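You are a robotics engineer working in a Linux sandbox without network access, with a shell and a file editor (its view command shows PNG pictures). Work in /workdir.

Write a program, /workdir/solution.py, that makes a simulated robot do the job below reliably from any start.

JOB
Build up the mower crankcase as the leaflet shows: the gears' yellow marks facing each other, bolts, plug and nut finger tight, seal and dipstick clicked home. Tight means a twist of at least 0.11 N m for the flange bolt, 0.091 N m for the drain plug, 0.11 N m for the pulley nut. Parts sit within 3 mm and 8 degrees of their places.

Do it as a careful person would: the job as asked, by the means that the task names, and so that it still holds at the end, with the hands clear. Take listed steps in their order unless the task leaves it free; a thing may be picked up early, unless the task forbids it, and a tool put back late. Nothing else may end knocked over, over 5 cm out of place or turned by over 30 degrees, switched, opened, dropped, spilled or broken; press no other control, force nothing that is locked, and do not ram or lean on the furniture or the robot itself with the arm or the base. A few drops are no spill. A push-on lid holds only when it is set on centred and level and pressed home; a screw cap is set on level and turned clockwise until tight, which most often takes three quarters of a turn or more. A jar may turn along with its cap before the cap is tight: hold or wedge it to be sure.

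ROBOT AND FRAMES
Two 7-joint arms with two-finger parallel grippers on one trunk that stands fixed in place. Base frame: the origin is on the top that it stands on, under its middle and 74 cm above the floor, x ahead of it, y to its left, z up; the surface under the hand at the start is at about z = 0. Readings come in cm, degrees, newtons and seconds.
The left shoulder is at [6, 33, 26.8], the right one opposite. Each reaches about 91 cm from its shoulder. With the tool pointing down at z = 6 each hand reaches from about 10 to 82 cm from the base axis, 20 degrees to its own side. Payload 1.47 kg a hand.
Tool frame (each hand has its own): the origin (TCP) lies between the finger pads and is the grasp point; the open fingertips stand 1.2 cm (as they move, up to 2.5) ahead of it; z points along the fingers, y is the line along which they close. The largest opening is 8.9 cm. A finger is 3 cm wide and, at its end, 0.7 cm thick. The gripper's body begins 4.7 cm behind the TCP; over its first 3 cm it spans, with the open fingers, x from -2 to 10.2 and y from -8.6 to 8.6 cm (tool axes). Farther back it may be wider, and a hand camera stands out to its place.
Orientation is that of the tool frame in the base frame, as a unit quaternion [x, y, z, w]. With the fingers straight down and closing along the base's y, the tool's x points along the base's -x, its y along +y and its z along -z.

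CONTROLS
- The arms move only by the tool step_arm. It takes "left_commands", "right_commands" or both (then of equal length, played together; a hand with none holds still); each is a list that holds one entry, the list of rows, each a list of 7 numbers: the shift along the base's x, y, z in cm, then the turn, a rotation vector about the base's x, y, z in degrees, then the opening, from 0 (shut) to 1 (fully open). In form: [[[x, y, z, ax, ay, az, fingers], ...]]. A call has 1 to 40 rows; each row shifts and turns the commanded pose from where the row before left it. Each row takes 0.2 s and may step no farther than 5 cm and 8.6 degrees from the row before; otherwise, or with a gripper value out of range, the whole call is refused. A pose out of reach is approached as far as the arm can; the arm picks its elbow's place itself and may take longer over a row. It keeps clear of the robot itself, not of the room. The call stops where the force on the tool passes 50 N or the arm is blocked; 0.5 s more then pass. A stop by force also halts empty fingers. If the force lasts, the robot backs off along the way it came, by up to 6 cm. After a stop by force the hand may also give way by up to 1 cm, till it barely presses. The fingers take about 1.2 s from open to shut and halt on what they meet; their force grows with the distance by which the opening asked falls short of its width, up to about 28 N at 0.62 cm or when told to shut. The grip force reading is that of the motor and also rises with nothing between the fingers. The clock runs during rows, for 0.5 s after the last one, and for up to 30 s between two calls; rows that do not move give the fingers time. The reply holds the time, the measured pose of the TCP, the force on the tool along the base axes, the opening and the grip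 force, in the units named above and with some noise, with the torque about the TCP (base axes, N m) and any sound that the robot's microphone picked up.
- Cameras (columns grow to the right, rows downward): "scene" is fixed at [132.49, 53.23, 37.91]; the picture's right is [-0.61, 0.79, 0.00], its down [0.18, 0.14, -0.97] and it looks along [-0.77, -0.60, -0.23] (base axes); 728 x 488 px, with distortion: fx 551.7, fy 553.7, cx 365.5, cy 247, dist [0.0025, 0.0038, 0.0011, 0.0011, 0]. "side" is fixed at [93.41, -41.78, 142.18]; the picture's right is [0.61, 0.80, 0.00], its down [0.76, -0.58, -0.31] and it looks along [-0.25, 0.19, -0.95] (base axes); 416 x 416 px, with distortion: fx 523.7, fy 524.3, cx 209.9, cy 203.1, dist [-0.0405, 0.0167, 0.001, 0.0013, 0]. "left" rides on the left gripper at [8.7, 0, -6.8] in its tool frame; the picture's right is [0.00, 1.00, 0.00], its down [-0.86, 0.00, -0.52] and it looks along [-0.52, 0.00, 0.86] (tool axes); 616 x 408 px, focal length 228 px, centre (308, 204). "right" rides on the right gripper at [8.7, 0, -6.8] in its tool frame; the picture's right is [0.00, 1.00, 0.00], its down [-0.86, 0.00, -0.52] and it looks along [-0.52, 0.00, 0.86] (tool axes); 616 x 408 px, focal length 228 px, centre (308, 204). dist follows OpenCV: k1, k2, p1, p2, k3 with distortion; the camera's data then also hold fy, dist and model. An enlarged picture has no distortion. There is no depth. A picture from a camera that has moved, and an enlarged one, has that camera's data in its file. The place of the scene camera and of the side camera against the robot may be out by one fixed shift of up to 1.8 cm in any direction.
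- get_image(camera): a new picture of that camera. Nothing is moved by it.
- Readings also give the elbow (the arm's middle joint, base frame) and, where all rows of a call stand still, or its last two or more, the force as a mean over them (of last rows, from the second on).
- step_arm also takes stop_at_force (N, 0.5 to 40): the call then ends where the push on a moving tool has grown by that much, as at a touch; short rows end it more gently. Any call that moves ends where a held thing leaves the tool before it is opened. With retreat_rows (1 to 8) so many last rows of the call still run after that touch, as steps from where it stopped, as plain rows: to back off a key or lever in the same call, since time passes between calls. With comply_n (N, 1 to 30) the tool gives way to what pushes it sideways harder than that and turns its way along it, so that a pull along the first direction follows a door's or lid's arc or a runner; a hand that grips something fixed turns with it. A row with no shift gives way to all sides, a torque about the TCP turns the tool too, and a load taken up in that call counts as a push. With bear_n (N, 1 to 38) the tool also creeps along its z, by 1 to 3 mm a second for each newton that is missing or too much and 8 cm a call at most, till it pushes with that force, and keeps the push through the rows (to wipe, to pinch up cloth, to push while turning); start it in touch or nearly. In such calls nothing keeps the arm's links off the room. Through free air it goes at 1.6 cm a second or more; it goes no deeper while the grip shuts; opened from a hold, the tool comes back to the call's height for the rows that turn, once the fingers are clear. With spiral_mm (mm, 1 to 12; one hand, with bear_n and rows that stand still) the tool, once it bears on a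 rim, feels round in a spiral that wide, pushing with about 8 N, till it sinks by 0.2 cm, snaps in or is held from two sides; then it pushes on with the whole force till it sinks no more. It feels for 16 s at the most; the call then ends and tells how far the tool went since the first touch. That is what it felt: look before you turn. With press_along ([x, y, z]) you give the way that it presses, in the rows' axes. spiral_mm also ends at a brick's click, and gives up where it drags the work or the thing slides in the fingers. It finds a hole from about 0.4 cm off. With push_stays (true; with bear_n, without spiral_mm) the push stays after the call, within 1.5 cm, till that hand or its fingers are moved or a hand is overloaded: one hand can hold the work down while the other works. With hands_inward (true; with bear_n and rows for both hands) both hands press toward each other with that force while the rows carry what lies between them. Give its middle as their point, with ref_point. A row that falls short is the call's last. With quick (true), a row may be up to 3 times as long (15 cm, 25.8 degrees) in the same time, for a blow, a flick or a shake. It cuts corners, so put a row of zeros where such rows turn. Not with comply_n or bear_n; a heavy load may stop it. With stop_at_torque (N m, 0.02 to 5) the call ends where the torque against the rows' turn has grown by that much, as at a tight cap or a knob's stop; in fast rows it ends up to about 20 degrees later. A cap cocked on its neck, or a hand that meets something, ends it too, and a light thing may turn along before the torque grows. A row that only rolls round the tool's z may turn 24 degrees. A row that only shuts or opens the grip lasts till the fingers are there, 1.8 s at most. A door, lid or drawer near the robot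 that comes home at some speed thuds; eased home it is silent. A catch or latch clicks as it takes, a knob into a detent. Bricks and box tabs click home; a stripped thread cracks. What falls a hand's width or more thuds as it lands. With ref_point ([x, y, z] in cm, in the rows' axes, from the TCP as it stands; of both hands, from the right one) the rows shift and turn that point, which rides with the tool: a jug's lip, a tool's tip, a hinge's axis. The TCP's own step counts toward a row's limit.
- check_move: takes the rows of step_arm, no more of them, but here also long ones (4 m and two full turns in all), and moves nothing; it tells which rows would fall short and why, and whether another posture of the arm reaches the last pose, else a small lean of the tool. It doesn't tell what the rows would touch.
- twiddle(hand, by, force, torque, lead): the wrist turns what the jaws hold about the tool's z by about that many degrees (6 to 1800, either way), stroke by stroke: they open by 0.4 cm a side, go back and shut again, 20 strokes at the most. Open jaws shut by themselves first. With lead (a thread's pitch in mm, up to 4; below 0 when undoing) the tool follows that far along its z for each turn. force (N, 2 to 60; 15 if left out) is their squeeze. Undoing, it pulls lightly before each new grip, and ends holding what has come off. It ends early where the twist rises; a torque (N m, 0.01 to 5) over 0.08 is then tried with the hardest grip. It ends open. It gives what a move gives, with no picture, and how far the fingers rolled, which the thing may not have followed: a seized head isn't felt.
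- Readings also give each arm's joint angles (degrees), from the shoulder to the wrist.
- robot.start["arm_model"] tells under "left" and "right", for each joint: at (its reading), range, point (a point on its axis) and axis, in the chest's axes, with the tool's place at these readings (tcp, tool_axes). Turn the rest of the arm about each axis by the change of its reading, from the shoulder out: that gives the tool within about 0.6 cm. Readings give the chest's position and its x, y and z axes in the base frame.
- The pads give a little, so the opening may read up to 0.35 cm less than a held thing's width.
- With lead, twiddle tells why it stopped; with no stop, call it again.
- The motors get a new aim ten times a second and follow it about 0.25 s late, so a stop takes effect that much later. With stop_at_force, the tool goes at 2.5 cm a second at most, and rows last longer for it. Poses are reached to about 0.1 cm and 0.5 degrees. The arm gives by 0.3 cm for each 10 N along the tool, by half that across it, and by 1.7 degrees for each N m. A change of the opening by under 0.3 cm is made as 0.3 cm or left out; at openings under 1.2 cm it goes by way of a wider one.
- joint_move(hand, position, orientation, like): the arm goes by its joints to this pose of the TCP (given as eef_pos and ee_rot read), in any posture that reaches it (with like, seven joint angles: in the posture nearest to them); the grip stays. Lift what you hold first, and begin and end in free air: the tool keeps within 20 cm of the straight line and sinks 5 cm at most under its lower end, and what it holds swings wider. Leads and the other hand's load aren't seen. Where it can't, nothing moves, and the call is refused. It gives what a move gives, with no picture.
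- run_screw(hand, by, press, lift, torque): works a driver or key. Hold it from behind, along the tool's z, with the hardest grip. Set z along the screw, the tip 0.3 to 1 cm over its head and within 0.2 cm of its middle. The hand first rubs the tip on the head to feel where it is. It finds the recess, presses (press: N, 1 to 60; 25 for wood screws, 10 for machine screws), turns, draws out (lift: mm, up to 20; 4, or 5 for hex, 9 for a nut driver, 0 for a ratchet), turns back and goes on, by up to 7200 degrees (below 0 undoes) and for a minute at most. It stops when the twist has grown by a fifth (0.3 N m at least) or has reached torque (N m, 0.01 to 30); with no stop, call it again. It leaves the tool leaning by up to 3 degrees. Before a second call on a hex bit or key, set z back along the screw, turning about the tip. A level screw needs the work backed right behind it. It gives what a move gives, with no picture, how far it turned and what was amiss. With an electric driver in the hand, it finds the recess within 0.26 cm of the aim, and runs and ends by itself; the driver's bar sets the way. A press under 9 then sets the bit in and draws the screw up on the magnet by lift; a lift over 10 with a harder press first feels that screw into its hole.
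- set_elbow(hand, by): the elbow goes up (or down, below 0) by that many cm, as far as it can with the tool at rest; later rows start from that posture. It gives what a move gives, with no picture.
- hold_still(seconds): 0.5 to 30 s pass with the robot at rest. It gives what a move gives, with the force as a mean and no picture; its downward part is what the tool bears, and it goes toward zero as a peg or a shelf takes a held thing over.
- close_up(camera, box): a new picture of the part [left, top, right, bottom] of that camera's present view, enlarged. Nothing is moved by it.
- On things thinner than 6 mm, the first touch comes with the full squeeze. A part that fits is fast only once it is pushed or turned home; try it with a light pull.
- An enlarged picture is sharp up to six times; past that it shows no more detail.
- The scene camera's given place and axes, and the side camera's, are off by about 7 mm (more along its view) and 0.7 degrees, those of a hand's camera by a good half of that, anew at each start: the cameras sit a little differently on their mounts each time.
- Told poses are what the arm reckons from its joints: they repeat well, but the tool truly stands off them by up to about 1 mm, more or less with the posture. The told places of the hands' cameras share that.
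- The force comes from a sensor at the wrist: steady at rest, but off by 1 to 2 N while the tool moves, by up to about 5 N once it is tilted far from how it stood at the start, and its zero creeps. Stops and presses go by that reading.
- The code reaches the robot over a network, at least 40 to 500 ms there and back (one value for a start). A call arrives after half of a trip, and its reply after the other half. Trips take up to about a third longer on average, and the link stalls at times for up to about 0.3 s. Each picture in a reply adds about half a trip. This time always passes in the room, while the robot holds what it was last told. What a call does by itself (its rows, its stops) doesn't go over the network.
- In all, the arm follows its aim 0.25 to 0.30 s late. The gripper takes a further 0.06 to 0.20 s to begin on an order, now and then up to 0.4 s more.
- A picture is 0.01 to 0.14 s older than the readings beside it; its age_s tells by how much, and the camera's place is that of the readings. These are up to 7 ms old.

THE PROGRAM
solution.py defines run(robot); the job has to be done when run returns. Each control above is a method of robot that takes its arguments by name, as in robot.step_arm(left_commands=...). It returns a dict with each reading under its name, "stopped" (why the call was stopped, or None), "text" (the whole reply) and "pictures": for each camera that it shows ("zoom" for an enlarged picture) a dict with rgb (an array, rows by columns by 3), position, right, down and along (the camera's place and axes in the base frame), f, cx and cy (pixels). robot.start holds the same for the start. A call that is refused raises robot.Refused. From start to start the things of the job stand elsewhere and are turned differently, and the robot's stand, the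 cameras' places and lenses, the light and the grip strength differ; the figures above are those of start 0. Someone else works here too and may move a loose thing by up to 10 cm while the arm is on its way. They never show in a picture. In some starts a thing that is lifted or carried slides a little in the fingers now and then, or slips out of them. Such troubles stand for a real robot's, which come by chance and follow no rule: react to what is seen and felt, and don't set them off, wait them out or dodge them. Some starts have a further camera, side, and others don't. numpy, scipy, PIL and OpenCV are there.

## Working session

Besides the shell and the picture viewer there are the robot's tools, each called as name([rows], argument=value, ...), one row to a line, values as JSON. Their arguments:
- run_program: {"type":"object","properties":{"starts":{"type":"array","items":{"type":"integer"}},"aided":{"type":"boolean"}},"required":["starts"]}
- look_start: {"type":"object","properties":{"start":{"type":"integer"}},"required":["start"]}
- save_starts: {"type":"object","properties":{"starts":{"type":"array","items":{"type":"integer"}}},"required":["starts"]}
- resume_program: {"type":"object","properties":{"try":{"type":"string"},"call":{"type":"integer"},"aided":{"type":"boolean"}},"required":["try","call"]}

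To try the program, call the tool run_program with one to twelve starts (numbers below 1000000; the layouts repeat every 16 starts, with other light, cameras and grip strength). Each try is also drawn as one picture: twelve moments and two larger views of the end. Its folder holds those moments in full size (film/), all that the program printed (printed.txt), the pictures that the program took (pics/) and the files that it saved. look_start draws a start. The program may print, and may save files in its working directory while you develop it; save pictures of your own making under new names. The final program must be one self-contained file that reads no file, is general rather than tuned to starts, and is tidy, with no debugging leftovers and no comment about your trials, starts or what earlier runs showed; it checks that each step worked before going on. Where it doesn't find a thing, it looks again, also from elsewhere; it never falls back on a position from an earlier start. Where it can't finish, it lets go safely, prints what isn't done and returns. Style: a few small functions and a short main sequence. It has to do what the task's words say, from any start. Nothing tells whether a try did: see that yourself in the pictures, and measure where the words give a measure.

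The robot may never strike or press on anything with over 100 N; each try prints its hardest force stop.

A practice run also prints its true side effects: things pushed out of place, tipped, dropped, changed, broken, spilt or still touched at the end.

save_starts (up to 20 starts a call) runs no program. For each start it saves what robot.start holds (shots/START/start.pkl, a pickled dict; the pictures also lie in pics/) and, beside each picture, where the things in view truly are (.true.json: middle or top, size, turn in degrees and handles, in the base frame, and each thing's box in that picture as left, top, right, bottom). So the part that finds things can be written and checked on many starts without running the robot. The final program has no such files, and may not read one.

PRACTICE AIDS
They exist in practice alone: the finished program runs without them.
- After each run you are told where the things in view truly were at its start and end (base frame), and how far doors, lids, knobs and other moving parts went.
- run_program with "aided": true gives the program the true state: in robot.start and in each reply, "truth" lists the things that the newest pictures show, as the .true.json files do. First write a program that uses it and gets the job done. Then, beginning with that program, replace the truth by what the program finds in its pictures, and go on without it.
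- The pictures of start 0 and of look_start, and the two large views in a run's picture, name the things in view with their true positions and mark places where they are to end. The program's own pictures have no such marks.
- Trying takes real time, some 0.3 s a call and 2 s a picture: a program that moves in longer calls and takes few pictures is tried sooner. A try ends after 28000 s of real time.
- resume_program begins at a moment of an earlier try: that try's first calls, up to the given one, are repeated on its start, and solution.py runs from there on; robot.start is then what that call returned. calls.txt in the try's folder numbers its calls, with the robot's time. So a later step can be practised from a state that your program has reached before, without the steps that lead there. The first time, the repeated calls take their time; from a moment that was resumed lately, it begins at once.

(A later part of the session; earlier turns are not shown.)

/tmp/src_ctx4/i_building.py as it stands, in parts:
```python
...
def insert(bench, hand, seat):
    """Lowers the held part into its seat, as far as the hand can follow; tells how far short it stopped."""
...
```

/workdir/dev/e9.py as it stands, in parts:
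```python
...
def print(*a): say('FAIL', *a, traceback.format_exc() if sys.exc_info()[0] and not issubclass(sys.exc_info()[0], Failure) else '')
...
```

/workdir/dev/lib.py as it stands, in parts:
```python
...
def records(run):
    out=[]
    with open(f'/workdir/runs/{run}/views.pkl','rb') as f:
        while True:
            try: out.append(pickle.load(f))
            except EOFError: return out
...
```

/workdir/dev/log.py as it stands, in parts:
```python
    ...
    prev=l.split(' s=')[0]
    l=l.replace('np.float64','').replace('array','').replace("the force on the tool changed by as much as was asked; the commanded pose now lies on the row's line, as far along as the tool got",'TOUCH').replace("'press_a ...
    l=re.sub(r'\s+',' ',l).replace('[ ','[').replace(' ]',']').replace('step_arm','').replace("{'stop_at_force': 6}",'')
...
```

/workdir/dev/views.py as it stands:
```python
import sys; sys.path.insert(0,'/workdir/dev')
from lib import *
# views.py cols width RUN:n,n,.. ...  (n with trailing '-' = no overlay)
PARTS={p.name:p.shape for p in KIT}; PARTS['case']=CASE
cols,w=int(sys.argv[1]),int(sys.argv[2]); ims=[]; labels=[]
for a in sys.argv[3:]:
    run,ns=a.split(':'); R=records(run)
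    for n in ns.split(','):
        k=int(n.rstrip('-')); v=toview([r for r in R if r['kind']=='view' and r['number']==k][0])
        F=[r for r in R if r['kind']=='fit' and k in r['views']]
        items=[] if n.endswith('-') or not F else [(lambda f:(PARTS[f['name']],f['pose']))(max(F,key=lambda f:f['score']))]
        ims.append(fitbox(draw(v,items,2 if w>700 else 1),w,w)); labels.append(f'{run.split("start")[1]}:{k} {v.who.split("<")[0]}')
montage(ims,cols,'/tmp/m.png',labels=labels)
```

```bash
cd /workdir; python3 dev/log.py 024_start41 5 -w220 | head -90
```

```text
STEP 5 bearing call 334 t 485.4
 SURVEY cover[-8,27] gasket[-8,-28] pulley w[5,33] seal[4,42] drain pl[12,28] dipstick[12,4] bearing[4,-40] pulley[-5,43] bolt?[16,21] bolt?[17,1] bolt?[16,-28] bolt?[-7,5] bolt?[18,7] bolt?[10,12] bolt?[13,-1] bolt?[-8,
 FALLEN bearing None
 inspect bearing [53.87 -49.98 0.69 11.24 17.02 -1.24] -> ('bearing', ([54.1 , -49.89, 1.01, 0. , -30.62, -1.32]), (0.45))
 pick bearing right tool [54.1 -49.89 4. 180. 149.38 -1.32] in part [0. 0. 2.99 180. 180. -0.] width 4.00 opening 5.40 cost 0.00 j [-19. 24. 0. 119. -0. 37. -18.]
 #387 t=569 r joint_move swing<travel p=[50.21 -13.09 22.04] stopped SLIP the bearing slipped out of the fingers False
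FAIL the bearing slipped out of the fingers; trying again 
 FALLEN bearing [3.18 -0.34 5.98]
 SURVEY bearing[3,0] cover[-8,27] gasket[-8,-28] pulley w[5,33] seal[3,42] drain pl[12,28] pulley[-5,42] dipstick[12,4] bolt?[16,21] bolt?[-1,15] bolt?[17,1] bolt?[-2,-11] bolt?[1,11] bolt?[16,-27] bolt?[18,7] bolt?[10,1
 inspect bearing [52.67 -10.28 5.98 0. 0. 0.] -> None
 SURVEY cover[-8,27] gasket[-8,-28] pulley[-5,42] seal[4,42] pulley w[5,33] drain pl[12,28] dipstick[12,4] bolt?[16,21] bolt?[7,9] bolt?[1,11] bolt?[0,15] bolt?[17,1] bolt?[-8,7] bolt?[18,7] bolt?[-22,-4] bolt?[16,-28] b
 FALLEN bearing [2.11 -4.33 6.98]
 inspect bearing [51.6 -14.27 6.98 0. 0. 0.] -> None
 SURVEY cover[-8,27] gasket[-8,-28] pulley w[5,33] seal[4,42] pulley[-5,42] drain pl[12,28] dipstick[12,4] bolt?[16,21] bolt?[17,1] bolt?[16,-28] bolt?[-8,5] bolt?[10,12] bolt?[18,7] bolt?[13,-1] bolt?[0,15] bolt?[-8,-7]
 FALLEN bearing [2.12 -4.72 5.98]
 inspect bearing [51.61 -14.67 5.98 0. 0. 0.] -> None
 SURVEY cover[-8,27] gasket[-8,-27] pulley w[5,33] seal[3,42] pulley[-5,42] drain pl[12,28] dipstick[12,4] bolt?[16,21] bolt?[17,1] bolt?[-5,11] bolt?[0,-11] bolt?[16,-27] bolt?[1,15] bolt?[18,7] bolt?[11,12] bolt?[13,-1
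 FALLEN bearing [2.13 -4.68 5.98]
FAIL the bearing is nowhere to be seen; trying again 
 FALLEN bearing [2.15 -4.67 5.98]
 SURVEY bearing[2,-5] bearing[2,-5] cover[-8,27] gasket[-8,-27] pulley[-5,42] seal[3,42] pulley w[5,33] drain pl[12,28] dipstick[12,4] bolt?[16,21] bolt?[7,6] bolt?[2,11] bolt?[17,1] bolt?[8,-5] bolt?[18,7] bolt?[0,15] b
 inspect bearing [51.62 -14.62 5.98 0. 0. 0.] -> None
 inspect bearing [51.64 -14.61 5.98 0. 0. 0.] -> None
 SURVEY cover[-8,27] gasket[-8,-27] pulley w[5,33] seal[4,42] drain pl[12,28] dipstick[12,4] pulley[-5,43] bolt?[16,21] bolt?[17,1] bolt?[16,-28] bolt?[-8,5] bolt?[11,12] bolt?[18,7] bolt?[13,-1] bolt?[0,15] bolt?[-8,-7]
 FALLEN bearing [2.12 -4.7 5.98]
 inspect bearing [51.61 -14.65 5.98 0. 0. 0.] -> None
 SURVEY cover[-8,27] gasket[-8,-27] pulley w[5,33] seal[4,42] pulley[-5,42] drain pl[12,28] dipstick[12,4] bolt?[16,21] bolt?[-1,15] bolt?[17,1] bolt?[16,-27] bolt?[18,7] bolt?[10,12] bolt?[13,-1] bolt?[2,16] bolt?[19,6]
 FALLEN bearing [2.06 -4.69 5.98]
 inspect bearing [51.55 -14.64 5.98 0. 0. 0.] -> None
 SURVEY cover[-8,27] gasket[-8,-27] pulley[-5,42] seal[3,42] pulley w[5,33] drain pl[12,28] dipstick[12,4] bolt?[16,21] bolt?[8,6] bolt?[1,11] bolt?[-1,-11] bolt?[-8,7] bolt?[0,15] bolt?[18,7] bolt?[16,-28] bolt?[11,12] 
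 FALLEN bearing [2.07 -4.88 5.98]
FAIL the bearing is nowhere to be seen; trying again 
 inspect bearing [51.56 -14.82 5.98 0. 0. 0.] -> None
 SURVEY cover[-8,27] gasket[-8,-27] pulley w[5,33] seal[3,42] drain pl[12,28] dipstick[12,4] pulley[-5,43] bolt?[16,21] bolt?[17,1] bolt?[16,-28] bolt?[-7,5] bolt?[-2,-11] bolt?[18,7] bolt?[10,12] bolt?[13,-1] bolt?[0,15
 FALLEN bearing [2.09 -4.71 5.98]
 inspect bearing [51.59 -14.65 5.98 0. 0. 0.] -> None
 SURVEY cover[-8,27] gasket[-8,-27] pulley w[5,33] seal[4,42] pulley[-5,42] drain pl[12,28] dipstick[12,4] bolt?[16,21] bolt?[17,1] bolt?[-1,-11] bolt?[16,-27] bolt?[18,7] bolt?[1,15] bolt?[-8,8] bolt?[10,12] bolt?[13,-1
 FALLEN bearing [2.17 -4.69 5.98]
 inspect bearing [51.66 -14.64 5.98 0. 0. 0.] -> None
 SURVEY cover[-8,27] gasket[-8,-28] pulley[-5,42] seal[3,42] pulley w[5,33] drain pl[12,28] dipstick[12,4] bolt?[16,21] bolt?[7,5] bolt?[0,15] bolt?[18,7] bolt?[16,-28] bolt?[-8,6] bolt?[11,12] bolt?[13,-1] bolt?[17,1] b
 FALLEN bearing [2.47 -3.06 6.98]
FAIL the bearing is nowhere to be seen; trying again 
 inspect bearing [51.96 -13. 6.98 0. 0. 0.] -> None
 SURVEY cover[-8,27] gasket[-8,-28] pulley w[5,33] seal[3,42] drain pl[12,28] dipstick[12,4] pulley[-5,43] bolt?[16,21] bolt?[17,1] bolt?[16,-28] bolt?[-8,5] bolt?[11,12] bolt?[13,-1] bolt?[18,7] bolt?[-8,7] bolt?[0,15] 
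 FALLEN bearing [2.2 -4.56 5.98]
 inspect bearing [51.7 -14.5 5.98 0. 0. 0.] -> None
 SURVEY cover[-8,27] gasket[-8,-27] pulley w[5,33] seal[3,42] pulley[-5,42] drain pl[12,28] dipstick[12,4] bolt?[16,21] bolt?[17,1] bolt?[-1,-11] bolt?[16,-28] bolt?[18,7] bolt?[1,15] bolt?[11,12] bolt?[-19,-16] bolt?[13
 FALLEN bearing [2.14 -4.26 6.98]
 inspect bearing [51.64 -14.2 6.98 0. 0. 0.] -> None
 SURVEY cover[-8,27] gasket[-8,-27] pulley[-5,42] seal[3,42] pulley w[5,33] drain pl[12,28] dipstick[12,4] bolt?[16,21] bolt?[5,11] bolt?[2,11] bolt?[7,10] bolt?[7,5] bolt?[17,1] bolt?[0,15] bolt?[18,7] bolt?[-8,6] bolt?
 FALLEN bearing [2.07 -4.82 5.98]
FAIL the bearing is nowhere to be seen; trying again 
 FALLEN bearing [2.09 -4.75 5.98]
 SURVEY bearing[2,-5] bearing[2,-5] cover[-8,27] gasket[-8,-27] pulley w[5,33] seal[4,42] drain pl[12,28] dipstick[12,4] pulley[-5,43] bolt?[16,21] bolt?[17,1] bolt?[16,-28] bolt?[-7,5] bolt?[18,7] bolt?[10,12] bolt?[13,
 inspect bearing [51.57 -14.76 5.98 0. 0. 0.] -> ('bearing', ([51.89, -14.53, 6.47, 64.65, 81.56, 72.88]), 0.58)
FAIL the fingers have no room at the bearing; trying again 
 inspect bearing [51.89 -14.53 6.47 64.65 81.56 72.88] -> ('bearing', ([52.07, -14.72, 9.56, 66.43, 82.35, 72.34]), 0.69)
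 pick bearing right tool [53.03 -14.8 12.61 180. -130.68 7.35] in part [-2.7 -1.16 1.26 113.57 4.04 -79.85] width 1.44 opening 2.84 cost 0.73 j [21. 14. 0. 118. -0. 49. 14.]
 LAY DOWN bearing
 #981 t=1485 r [10]  feel<lay_down p=[50.97 13.91 6.5] f=[-0.9 0.9 0.1] g=1.2 j=[56. 36. -6. 97.] w=1713 row 9 (right): TOUCH
 inspect bearing [51.99 14.09 2.84 67.71 89.13 23.22] -> None
 SURVEY cover[-8,27] gasket[-8,-27] pulley w[5,33] seal[4,42] pulley[-5,42] drain pl[12,28] dipstick[12,4] bolt?[16,21] bolt?[17,1] bolt?[-2,-11] bolt?[16,-27] bolt?[2,11] bolt?[18,7] bolt?[1,15] bolt?[-8,-9] bolt?[10,12
 FALLEN bearing [0.2 -6.56 8.98]
 inspect bearing [49.7 -16.51 8.98 0. 0. 0.] -> None
 SURVEY cover[-8,27] gasket[-8,-28] pulley[-5,42] seal[3,42] pulley w[5,33] drain pl[12,28] dipstick[12,4] bolt?[16,21] bolt?[8,-6] bolt?[7,-9] bolt?[1,11] bolt?[0,15] bolt?[17,7] bolt?[16,-28] bolt?[-8,6] bolt?[17,1] bo
 FALLEN bearing [0.92 -6.71 8.48]
 inspect bearing [50.42 -16.65 8.48 0. 0. 0.] -> None
 SURVEY cover[-8,27] gasket[-8,-27] pulley w[5,33] seal[4,42] pulley[-5,42] drain pl[12,28] dipstick[12,4] bolt?[16,21] bolt?[17,1] bolt?[16,-28] bolt?[-1,-11] bolt?[-8,5] bolt?[-6,11] bolt?[18,7] bolt?[13,-1] bolt?[10,1
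 FALLEN bearing [0.46 -0.9 13.48]
FAIL the bearing is nowhere to be seen; trying again 
 inspect bearing [49.95 -10.85 13.48 0. 0. 0.] -> None
 SURVEY cover[-8,27] gasket[-8,-27] pulley w[5,33] pulley[-5,42] seal[4,42] drain pl[12,28] dipstick[12,4] bolt?[16,21] bolt?[-1,15] bolt?[17,1] bolt?[-7,11] bolt?[4,11] bolt?[16,-27] bolt?[18,7] bolt?[1,15] bolt?[10,12]
 FALLEN bearing None
 SURVEY cover[-8,27] gasket[-8,-28] pulley[-5,42] seal[3,42] pulley w[5,33] drain pl[12,28] dipstick[12,4] bolt?[16,20] bolt?[8,5] bolt?[7,-8] bolt?[17,1] bolt?[0,15] bolt?[18,7] bolt?[-21,-3] bolt?[-8,6] bolt?[16,-28] b
 FALLEN bearing [5.36 -2.06 9.38]
 inspect bearing [54.85 -12. 9.38 0. 0. 0.] -> None
 SURVEY cover[-8,27] gasket[-8,-28] pulley w[5,33] seal[4,42] drain pl[12,28] dipstick[12,4] pulley[-5,43] bolt?[16,21] bolt?[17,1] bolt?[16,-28] bolt?[-8,5] bolt?[-8,9] bolt?[0,-11] bolt?[4,11] bolt?[18,7] bolt?[10,12] 
 FALLEN bearing None
FAIL the bearing is nowhere to be seen; trying again 
 FALLEN bearing [0.08 -6.02 10.78]
 SURVEY bearing[0,-6] cover[-8,27] gasket[-8,-27] pulley w[5,33] seal[4,42] pulley[-5,42] drain pl[12,28] dipstick[12,4] bolt?[16,21] bolt?[17,1] bolt?[16,-28] bolt?[18,7] bolt?[10,12] bolt?[13,-1] bolt?[0,15] bolt?[3,24
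 inspect bearing [49.57 -15.97 10.78 0. 0. 0.] -> None
 SURVEY cover[-8,27] gasket[-8,-27] pulley[-5,42] seal[4,42] pulley w[5,33] drain pl[12,28] dipstick[12,4] bolt?[16,21] bolt?[7,5] bolt?[2,11] bolt?[-2,-11] bolt?[0,15] bolt?[-8,6] bolt?[17,7] bolt?[16,-28] bolt?[11,12] 
 FALLEN bearing [0.52 -6.56 8.98]
 inspect bearing [50.02 -16.51 8.98 0. 0. 0.] -> None
 SURVEY cover[-8,27] gasket[-8,-27] pulley w[5,33] seal[3,42] drain pl[12,28] dipstick[12,4] pulley[-5,43] bolt?[16,21] bolt?[17,1] bolt?[16,-28] bolt?[-7,5] bolt?[10,12] bolt?[18,7] bolt?[13,-1] bolt?[0,15] bolt?[2,23] 
 FALLEN bearing [0.09 -5.99 10.78]
 inspect bearing [49.58 -15.94 10.78 0. 0. 0.] -> None
 SURVEY cover[-8,27] gasket[-8,-28] pulley w[5,33] seal[3,42] drain pl[12,28] pulley[-5,42] dipstick[12,4] bolt?[16,21] bolt?[17,1] bolt?[-2,11] bolt?[2,11] bolt?[16,-28] bolt?[18,7] bolt?[1,15] bolt?[11,12] bolt?[-8,7] 
 FALLEN bearing None
```

```bash
cd /workdir; python3 - <<'EOF'
import sys; sys.path.insert(0,'dev')
from lib import *
R=records('024_start41')
V=[r for r in R if r['kind']=='view']
for r in V:
    if 380<r['call']<1060 and 'survey' not in r['who']: print(r['number'],r['call'],r['who'][:30],end=' | ')
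EOF
grep -n "STEP 5" -A400 runs/024_start41/out.txt | grep -E "#3(7|8)[0-9] |detour" | cut -c1-220
```

```text
99 381 confirm<pick<pick<fetch | 100 385 measure<pick<pick<fetch | 101 392 overview<fallen<fallen<trace<i | 110 421 regard<inspect<inspect<find<fe | 111 424 regard<inspect<inspect<find<fe | 120 454 overview<fallen<fallen<find<fe | 121 457 regard<inspect<inspect<find<fe | 122 461 regard<inspect<inspect<find<fe | 131 494 overview<fallen<fallen<find<fe | 132 497 regard<inspect<inspect<find<fe | 133 500 regard<inspect<inspect<find<fe | 142 532 overview<fallen<fallen<find<fe | 143 536 overview<fallen<fallen<trace<i | 152 567 regard<inspect<inspect<find<fe | 153 570 regard<inspect<inspect<find<fe | 154 573 regard<inspect<inspect<find<fe | 155 576 regard<inspect<inspect<find<fe | 164 608 overview<fallen<fallen<find<fe | 165 611 regard<inspect<inspect<find<fe | 166 614 regard<inspect<inspect<find<fe | 175 646 overview<fallen<fallen<find<fe | 176 649 regard<inspect<inspect<find<fe | 177 652 regard<inspect<inspect<find<fe | 186 684 overview<fallen<fallen<find<fe | 187 687 regard<inspect<inspect<find<fe | 188 691 regard<inspect<inspect<find<fe | 197 724 overview<fallen<fallen<find<fe | 198 727 regard<inspect<inspect<find<fe | 199 730 regard<inspect<inspect<find<fe | 208 762 overview<fallen<fallen<find<fe | 209 765 regard<inspect<inspect<find<fe | 210 769 regard<inspect<inspect<find<fe | 219 802 overview<fallen<fallen<find<fe | 220 805 regard<inspect<inspect<find<fe | 221 809 regard<inspect<inspect<find<fe | 230 842 overview<fallen<fallen<find<fe | 231 845 regard<inspect<inspect<find<fe | 232 848 regard<inspect<inspect<find<fe | 241 880 overview<fallen<fallen<find<fe | 242 883 regard<inspect<inspect<find<fe | 243 887 regard<inspect<inspect<find<fe | 252 920 overview<fallen<fallen<find<fe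 | 253 924 overview<fallen<fallen<trace<i | 262 956 regard<inspect<inspect<find<fe | 263 960 regard<inspect<inspect<find<fe | 264 964 regard<inspect<inspect<find<fe | 265 968 regard<inspect<inspect<find<fe | 266 973 confirm<pick<pick<lay_aside<fe | 267 977 measure<pick<pick<lay_aside<fe | 268 989 regard<inspect<inspect<find<fe | 269 992 regard<inspect<inspect<find<fe | 278 1022 overview<fallen<fallen<find<fe | 279 1025 regard<inspect<inspect<find<fe | 280 1028 regard<inspect<inspect<find<fe | 625-  #370 t=546 r step_arm[2]  go<go<travel p=[41.48 -9.95 30.03] f=[0.  0.2 0.1] g=2.0 j=[ 36. -20.   2.  41.] w=725 
629-  #372 t=548 r joint_move  swing<travel<bring<regard<inspect p=[ 46.09 -49.97   8.87] f=[0.  0.2 0. ] g=2.0 j=[-14.   2.  -9. -33.] w=728 
630-  #373 t=550 r step_arm[2]  go<go<travel p=[ 46.1  -49.93   8.88] f=[-0.1  0.1 -0.1] g=2.0 j=[-14.   2.  -9. -33.] w=729 
633-  #375 t=551 r joint_move  swing<travel<bring<regard<inspect p=[ 53.99 -49.89  10.28] f=[0.4 0.3 0.2] g=2.0 j=[-19.  16.  -0. -19.] w=731 
634-  #376 t=552 r step_arm[2]  go<go<travel p=[ 53.98 -49.89  10.26] f=[0.4 0.6 0.2] g=2.0 j=[-19.  16.  -0. -19.] w=732 
639-  #378 t=556 r step_arm[1]  grip<pick<pick<fetch p=[ 53.98 -49.9   10.26] f=[0.5 0.5 0.2] g=5.4 j=[-19.  16.  -0. -19.] w=737 
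640-  #379 t=557 r step_arm[1]  go<go<travel p=[ 54.14 -49.87   7.55] f=[0.4 0.6 0. ] g=5.4 j=[-19.  20.  -0. -18.] w=738 
641-  #380 t=558 r step_arm[2]  go<go<travel p=[ 54.1  -49.85   7.53] f=[0.3 0.1 0.2] g=5.4 j=[-19.  20.  -0. -18.] w=739 
645-  #382 t=561 r step_arm[9] {'stop_at_force': 6} feel<reach_for<pick p=[ 54.06 -49.86   3.97] f=[ 0.4  0.1 -0.1] g=5.4 j=[-19.  24.  -0. -19.] w=742 
646-  #383 t=563 r step_arm[1]  grip<close_on<pick<pick p=[ 54.08 -49.88   3.95] f=[0.  0.2 0.2] g=3.96 j=[-19.  24.  -0. -18.] w=748 
647-  #384 t=565 r step_arm[7]  go<go<pick p=[ 54.07 -49.87   8.03] f=[ 0.6  0.1 -0.7] g=3.96 j=[-19.  19.  -0. -18.] w=752 
652-  #386 t=567 r step_arm[4]  go<go<travel p=[ 54.03 -49.88  22.  ] f=[ 0.3  0.3 -1.5] g=3.96 j=[-18.   8.  -1. -18.] w=755 
653-  #387 t=569 r joint_move swing<travel<bring<line_up<deliver p=[ 50.21 -13.09  22.04] stopped SLIP the bearing slipped out of the fingers False
655-  #388 t=571 r step_arm[6]  recover<install p=[ 50.33 -13.37  26.09] f=[0.2 0.  0.5] g=0.0 j=[ 21.   2.   3. -33.] w=760 
656-  #389 t=572 r step_arm[1]  grip<overview<fallen<fallen p=[ 50.33 -13.37  26.07] f=[ 0.2 -0.1  0.5] g=2.0 j=[ 21.   2.   3. -33.] w=761 
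```

```bash
cd /workdir; python3 dev/views.py 4 480 024_start41:101-,110-,111-,120-,121-,122-,264,265,266,267,268-,269-
```

```text
(no output)
```

View /tmp/m.png

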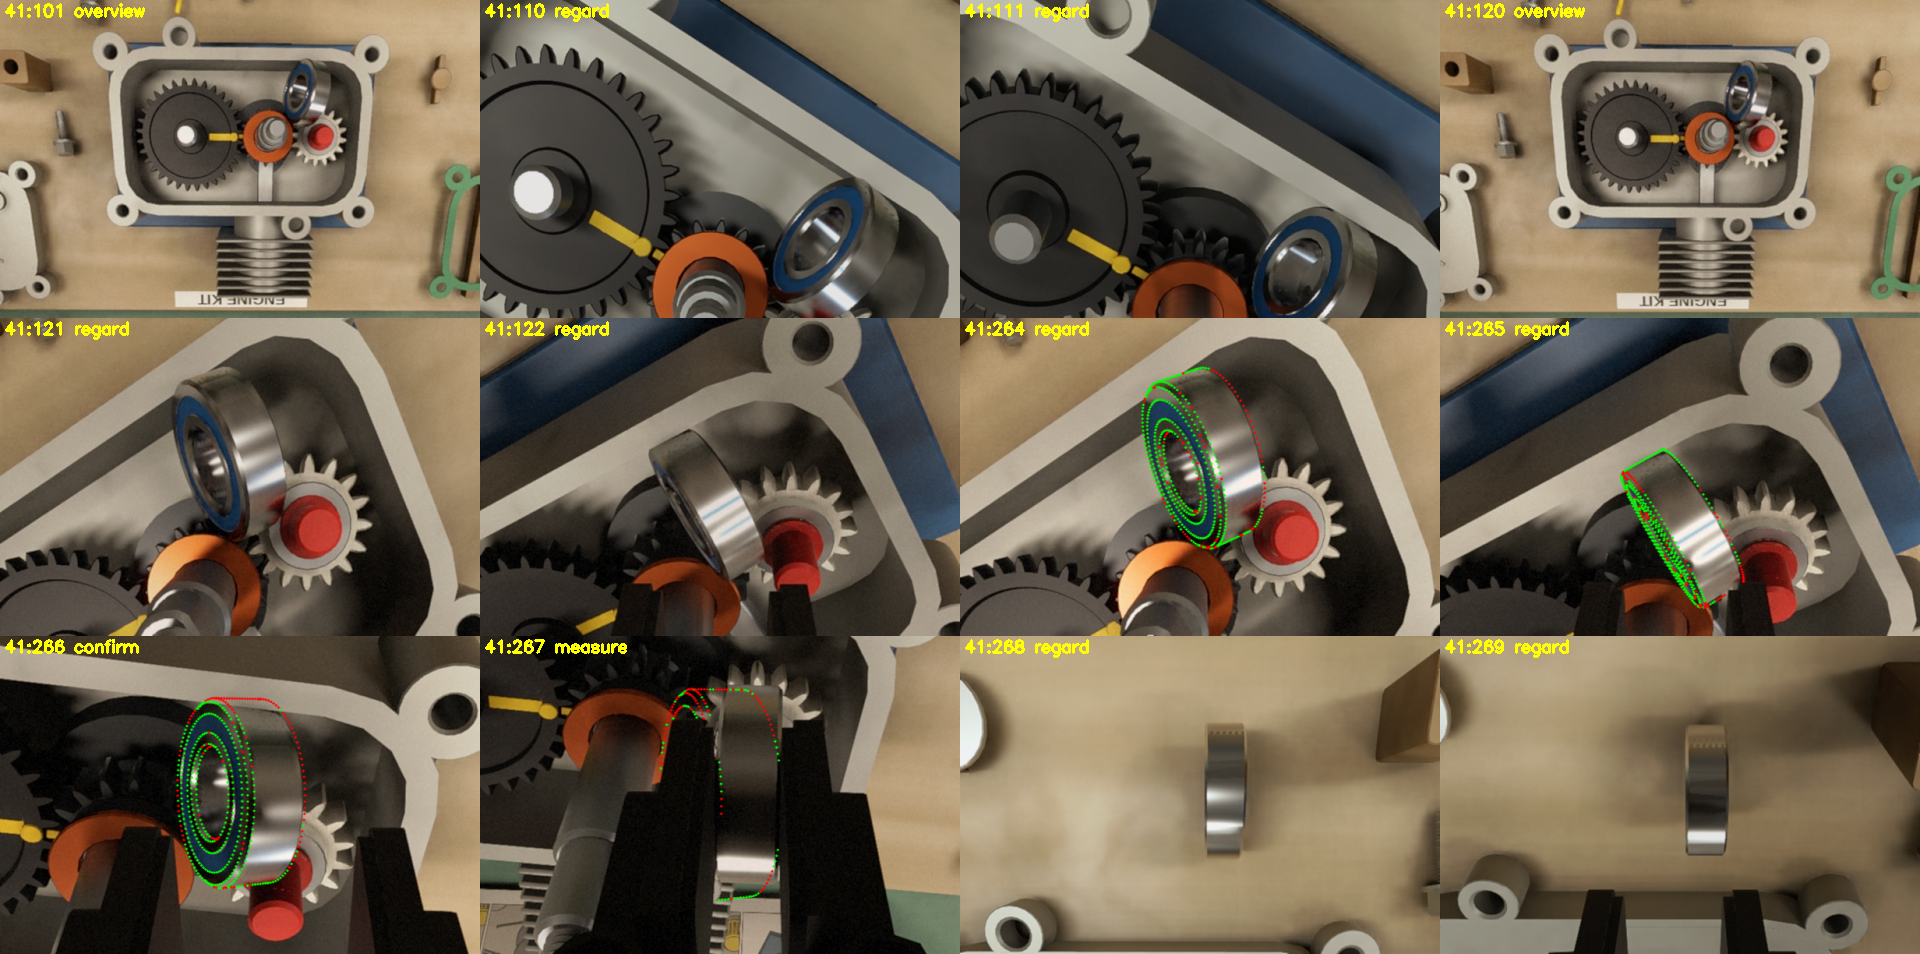

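```bash
cd /workdir; python3 dev/log.py 024_start41 3 -w200 -f | head -24; echo; python3 dev/log.py 024_start38 11 -w200 | head -24; echo; python3 dev/log.py 024_start39 7 -w200
```

```text
STEP 3 governor spool call 205 t 310.2
 inspect governor spool [60.88 -49.18 0.41 3.09 -108.01 0.11] -> ('governor spool', ([60.9 , -49.16, 1.08, 0. , 71.19, 0.49]), (0.67))
 pick governor spool right tool [60.9 -49.16 4.07 180. -108.81 -29.51] in part [0. 0. 2.99 180. 150. -30.] width 1.24 opening 2.64 cost 0.00 j [-16. 33. 0. 103. -0. 43. 13.]
 fit governor spool v56 confirm s=0.75 d=[-0.01 0.06 -0.06 0.12 0.11 0.01] -> [60.9 -49.11 1.02 0.16 -49.47 0.51]
FAIL the fingers closed to 0.00 cm on the governor spool; trying again 
 inspect governor spool [60.9 -49.11 1.02 0.16 -49.47 0.51] -> None
 SURVEY cover[-8,27] gasket[-8,-27] pulley[-5,42] seal[3,42] pulley w[5,33] governor[14,-31] drain pl[12,28] thrust w[5,-17] dipstick[12,4] bolt?[16,21] bolt?[7,9] bolt?[-8,9] bolt?[17,1] bolt?[0,15] 
 FALLEN governor spool None
 inspect governor spool [63.4 -41.13 0.58 2.47 -79.91 0.19] -> ('governor spool', ([63.22, -41.17, 1.07, 0. , 137.56, 0.69]), (0.74))
 pick governor spool right tool [63.22 -41.17 4.06 180. -42.44 0.69] in part [0. 0. 2.99 180. 180. -0.] width 1.24 opening 2.64 cost 0.00 j [-8. 34. 0. 102. -0. 44. -9.]
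 fit governor spool v70 confirm s=0.74 d=[-0.03 0. -0.06 0.07 0.24 0.02] -> [63.19 -41.17 1.01 0.25 -16.04 0.71]
 fit governor spool v71 measure s=0.62 d=[-0.06 -0.01 0.03 -0.06 -0.56 0.06] -> [63.07 -41.12 5.03 0.8 0. 0.64]
 fit governor spool v72 measure s=0.65 d=[-0.03 0.01 0.28 -0.17 -0.46 -0.05] -> [49.49 -15.36 10.85 0.72 -22.96 -59.79]
 fit case v73 sight s=0.81 d=[-0. 0.02 0.02 0. 0. -0.01] -> [49.49 -9.93 0.02 0. 0. 0.03]
 LOWER from [49.51 -15.37 10.53 0.25 -174.03 -60.04] to 9.0
 fit governor spool v74 measure s=0.64 d=[0.04 0. -0.03 -0.12 0.1 -0.03] -> [49.5 -15.38 9.03 0.23 148.68 -60.02]
 LOWERED True [49.5 -15.38 9.03 0.23 148.68 -60.02]
 fit governor spool v75 examine s=0.71 d=[0.03 0.01 0.03 -0.48 0.35 0.08] -> [49.53 -15.39 9.03 0.6 54.29 0.12]
 EXAMINE governor spool (([0.03, 0.01, 0.03, 0.6 , 54.25, 0.08]), 0.71, 'misfit', 0.13, True)

STEP 11 bolt call 644 t 1245.2
 inspect bolt? [60.52 19.28 0. 0. 0. 0.] -> ('bolt', ([58.34, 19.37, 1.29, 78.77, -1.57, 90.67]), (0.47))
 pick bolt left tool [59.25 20.37 4.05 157.68 -111.8 171.76] in part [1.5 2.28 1.4 108. -123.31 56.69] width 0.76 opening 1.66 cost 1.68 j [6. 34. 0. 103. 27. 53. 160.]
FAIL the fingers closed to 0.00 cm on the bolt; trying again 
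 inspect bolt? [64.67 15.29 0. 0. 0. 0.] -> ('bolt', ([62.68, 14.25, 1.33, 78.78, 28.09, 105.5]), (0.48))
 pick bolt left tool [66.48 15.84 4.01 163.09 73.72 28.09] in part [-1.64 0.91 4.54 89.24 -29.07 138.93] width 1.51 opening 2.91 cost 0.99 j [21. 45. 0. 85. -21. 54. 63.]
 LAY DOWN bolt
 detour [[14.8, 5.1, 5.7], [9.0, -17.0, 5.9], [-2.5, -17.0, 3.9]]
 inspect bolt [48.89 -7.12 1.93 90.66 178.46 -90.41] -> ('bolt', ([49.05, -7.09, 1.38, 78.13, -177.15, -88.87]), (0.42))
 pick bolt right tool [48.39 -7.12 3.56 180. 2.38 2.85] in part [-0.29 1.98 1.09 101.87 -81.67 98.33] width 0.76 opening 2.16 cost 0.43 j [31. 23. 0. 122. -0. 35. 29.]
 LOWER from [44.33 1.56 11.51 0.47 73.07 90.4] to 9.5
 #734 t=1420 l [12] {'stop_at_force': 5} feel<sink p=[44.33 1.59 14.87] f=[0.1 -0.7 0.] g=1.2 j=[38. 10. 2. 10.] w=2757 row 12 (left): TOUCH
 LOWERED True [44.34 2.06 9.47 8.97 -90.32 86.09]
 #736 t=1482 l twiddle {'by': 1800, 'force': 15, 'torque': 0.18, 'lead': 1.25} screw_in<leave p=[44.35 1.55 14.46] f=[0. -0.4 -0.2] g=1.92 j=[10. 12. 31. -156.] w=3154 fingers rolled: 1070.0 strokes: 
 #737 t=1549 l twiddle {'by': 1800, 'force': 15, 'torque': 0.18, 'lead': 1.25} screw_in<leave p=[44.31 1.57 14.28] f=[0.3 -0.5 -0.3] g=1.88 j=[15. 12. 26. -71.] w=3550 fingers rolled: 850.0 strokes: 7
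 EXAMINE bolt (([-0.03, 0.03, 0.06, 0.15, 3.37, 8.19]), 0.72, 'misfit', 0.23, True)

STEP 7 dowel call 421 t 836.9
 inspect bolt? [48.87 48.76 0. 0. 0. 0.] -> ('nut', ([48.89, 48.69, 1.02, 4.23, -158.42, -111.85]), (0.59))
 inspect bolt? [51.66 26.2 0. 0. 0. 0.] -> ('bolt', ([51.73, 28.01, 1.36, 78.48, -94.34, -18.65]), (0.4))
 inspect bolt? [62.7 15.55 0. 0. 0. 0.] -> ('bolt', ([64.45, 16.5 , 1.35, 78.27, -151.97, -167.54]), (0.49))
 inspect bolt? [42. 15.53 0. 0. 0. 0.] -> None
 inspect bolt? [65.39 0.26 0. 0. 0. 0.] -> ('dowel', ([65.11, 0.24, 0.89, 0. , 74.76, 0.01]), (0.73))
 pick dowel left tool [65.11 0.24 4.87 180. -105.24 -29.99] in part [0. 0. 3.99 180. 150. -30.] width 1.00 opening 2.40 cost 0.00 j [29. 53. 0. 68. -0. 59. -1.]
 LOWER from [55.51 13.95 9.74 0.21 -32.96 -0.2] to 8.95
 #478 t=956 l [6] {'stop_at_force': 5} feel<sink p=[55.5 13.92 13.25] f=[-0.5 -0.1 -0.3] g=1.01 j=[21. 18. -0. -8.] w=1424 row 5 (left): TOUCH
 #479 t=974 l [3] {'bear_n': 8, 'spiral_mm': 3, } lower<lower p=[55.45 13.91 12.73] f=[-3.2 2.2 11.] g=1.01 j=[21. 18. 0. -8.] w=1496 the left tool went since the first touch: [-0.06, -0.01, -0.52]
 LOWERED True [55.49 14. 8.94 2.6 -53.71 -0.25]
 #483 t=982 l [16] {'bear_n': 8, , 'comply_n': 2} wring<leave p=[55.43 13.95 12.44] f=[-0.5 0.8 7.3] g=1.01 j=[20. 18. 1. -8.] w=1524 
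 #484 t=990 l [32] {'bear_n': 12, , 'comply_n': 2} wring<leave p=[55.42 14.05 11.91] f=[-1.8 1.2 13.3] g=0.97 j=[19. 18. 2. -8.] w=1548 
 EXAMINE dowel (([-0.01, -0.02, 0.24, 1.39, -29.81, 0.01]), 0.69, 'misfit', 0.95, True)
 REGRIP
 #499 t=1018 l [16] {'bear_n': 8, , 'comply_n': 2} wring<leave p=[55.67 13.93 12.52] f=[-1.3 1.2 7.7] g=1.01 j=[19. 19. 2. 6.] w=1591 
 #500 t=1026 l [32] {'bear_n': 12, , 'comply_n': 2} wring<leave p=[55.72 13.92 11.91] f=[-0.7 0.4 11.7] g=1.01 j=[18. 20. 3. 6.] w=1620 
 EXAMINE dowel (([-0.07, -0.07, 0.21, 4.08, -13.93, -0.47]), 0.67, 'misfit', 0.82, True)
 REGRIP
 #515 t=1054 l [16] {'bear_n': 8, , 'comply_n': 2} wring<leave p=[55.77 13.85 12.44] f=[-0.7 0.4 6.2] g=1.01 j=[18. 21. 3. -24.] w=1663 
 #516 t=1062 l [32] {'bear_n': 12, , 'comply_n': 2} wring<leave p=[55.73 13.8 11.94] f=[-2. 0.3 12.5] g=1.01 j=[17. 21. 4. -24.] w=1692 
 EXAMINE dowel (([0.02, -0.01, 0.21, 5.01, -55.07, 1.05]), 0.76, 'misfit', 0.84, True)
```

```bash
cd /workdir; for s in 38 39 41 43; do echo "== $s"; grep -E "EXAMINE" runs/024_start$s/out.txt | sed 's/array//g; s/np.float64//g; s/  */ /g' | awk '{printf "%s\n",$0}' | cut -c10-120 | awk -F'misfit' '{n=split($1,a," "); printf "%s %s|", a[1]a[2], $2}' | sed "s/[\[(',)]//g"; echo; grep -E "push<press" runs/024_start$s/out.txt | sed 's/  */ /g' | sed -E 's/ j=.*w=[0-9]+//; s/stops so far.*N//; s/the force on the tool changed.*got/TOUCH/; s/step_arm//; s/push<press<press<mend//' | cut -c1-170; done
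```

```text
== 38
crankgear  0.15 True|camshaft  0.12 True|crankgear  0.15 True|governorgear  0.37 True|camshaft  0.15 True|crankgear  0.22 True|governorspool  0.26 True|thrustwasher  0.39 True|bearing-0.05  11.71 True|bearing  0.53 True|dowel  0.19 True|dowel-0.06  0.33 True|gasket  0.28 True|cover  0.22 True|bolt-0.01  0.16 True|bolt-0.03  0.23 True|bolt  0.08 True|bolt  0.24 True|seal  0.43 False|seal  0.23 True|dipstick  0.48 False|dipstick  0.43 True|drainplug  0.18 True|pulley  0.32 True|pulleywasher  0.36 True|nut  0.06 True|
 #362 t=626 l [40] {'stop_at_force': 40}  p=[49.36 8.05 13.16] f=[-5.3 2.7 33.5] g=2.09 
 #363 t=628 l [4] {'stop_at_force': 40}  p=[49.35 8.05 13.16] f=[-6.6 3.5 39.3] g=2.09 
 #1000 t=2246 l [24] {'stop_at_force': 40}  p=[49.27 8.25 15.5 ] f=[-0.8 0.7 3. ] g=2.2 heard: snap stopped in row 24 (left hand): TOUCH
 #1073 t=2365 l [25] {'stop_at_force': 40}  p=[52.21 4.1 15.82] f=[-4.9 4. 35.8] g=0.0 heard: snap
== 39
crankgear  0.17 True|camshaft  0.11 True|crankgear  0.13 True|governorgear  0.3 True|camshaft  0.09 True|crankgear  0.13 True|governorspool  0.13 True|thrustwasher  0.28 True|bearing-0.  12.57 True|bearing  10.01 True|bearing  0.21 True|dowel-0.05  0.37 True|dowel  0.95 True|dowel  0.82 True|dowel  0.84 True|gasket  0.17 True|cover  0.51 True|bolt-0.01  0.25 True|bolt  0.32 True|bolt  0.21 True|bolt  0.41 True|seal  0.49 False|seal  0.2 True|dipstick  0.17 False|dipstick  0.25 True|drainplug  0.29 True|pulley  0.4 True|pulleywasher  0.17 True|nut  0.24 True|
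 #354 t=692 l [40] {'stop_at_force': 40}  p=[49.43 8.04 15.72] f=[-1.1 -1.4 2. ] g=2.59 stopped in row 25 (left hand): TOUCH
 #369 t=727 l [40] {'stop_at_force': 40}  p=[49.47 8.16 13.24] f=[-3.1 1.9 5.6] g=1.8 stopped in row 40 (left hand): TOUCH
 #1016 t=2614 l [25] {'stop_at_force': 40}  p=[49.42 8.2 15.59] f=[-2.2 1.3 3.7] g=2.16 heard: snap stopped in row 24 (left hand): TOUCH
 #1091 t=2760 l [24] {'stop_at_force': 40}  p=[52.27 4.11 15.86] f=[-5.7 4.7 36.8] g=0.0 heard: snap
== 41
crankgear  0.16 True|camshaft  0.12 True|crankgear  0.2 True|governorgear  0.14 True|camshaft  0.13 True|crankgear  0.18 True|governorspool  0.13 True|thrustwasher  0.32 True|dowel  0.51 True|dowel-0.05  0.91 True|dowel-0.05  0.85 True|dowel  0.62 True|gasket  0.34 True|cover  0.43 True|bolt-0.03  0.27 True|bolt  0.54 True|bolt-0.04  0.3 True|bolt  0.38 True|seal  2.72 False|seal-0.01  0.37 True|dipstick  0.29 False|dipstick-0.03  0.35 True|drainplug  0.26 True|pulley-0.01  0.4 True|pulleywasher  0.16 True|nut  0.31 True|
 #2644 t=4678 r [30] {'stop_at_force': 40}  p=[ 49.35 -12.04 15.67] f=[-3.6 -0.5 4.1] g=2.2 heard: snap stopped in row 26 (right hand): TOUCH
 #2746 t=4834 r [24] {'stop_at_force': 40}  p=[ 52.39 -15.87 16.01] f=[-1.6 1.1 1.5] g=0.0 heard: snap stopped in row 24 (right hand): TOUCH
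== 43
crankgear  0.1 True|camshaft  0.12 True|crankgear  0.1 True|governorgear  0.51 True|camshaft  0.12 True|crankgear  0.17 True|governorspool  0.31 True|thrustwasher  0.28 True|bearing-0.03  11.79 True|bearing  0.24 True|dowel  0.21 True|dowel  0.11 True|gasket  0.19 True|cover  0.21 True|bolt-0.  0.39 True|bolt  0.57 True|bolt  0.37 True|bolt  0.41 True|seal  0.85 False|seal  0.37 True|dipstick  0.45 False|dipstick-0.06  0.14 True|drainplug  0.12 True|pulley  0.44 True|pulleywasher  0.2 True|nut  0.27 True|
 #346 t=523 r [40] {'stop_at_force': 40}  p=[49.55 -1.89 13.39] f=[-5. -2.3 36.6] g=2.04 
 #347 t=524 r [4] {'stop_at_force': 40}  p=[49.54 -1.9 13.39] f=[-4.2 -1.5 40.8] g=2.08 
 #890 t=1866 r [25] {'stop_at_force': 40}  p=[49.51 -1.85 15.7 ] f=[-5. -4.2 38.9] g=2.52 heard: snap
 #982 t=2001 r [24] {'stop_at_force': 40}  p=[52.39 -5.96 16.07] f=[-1.4 -0.4 2.1] g=0.0 heard: snap stopped in row 24 (right hand): TOUCH
```

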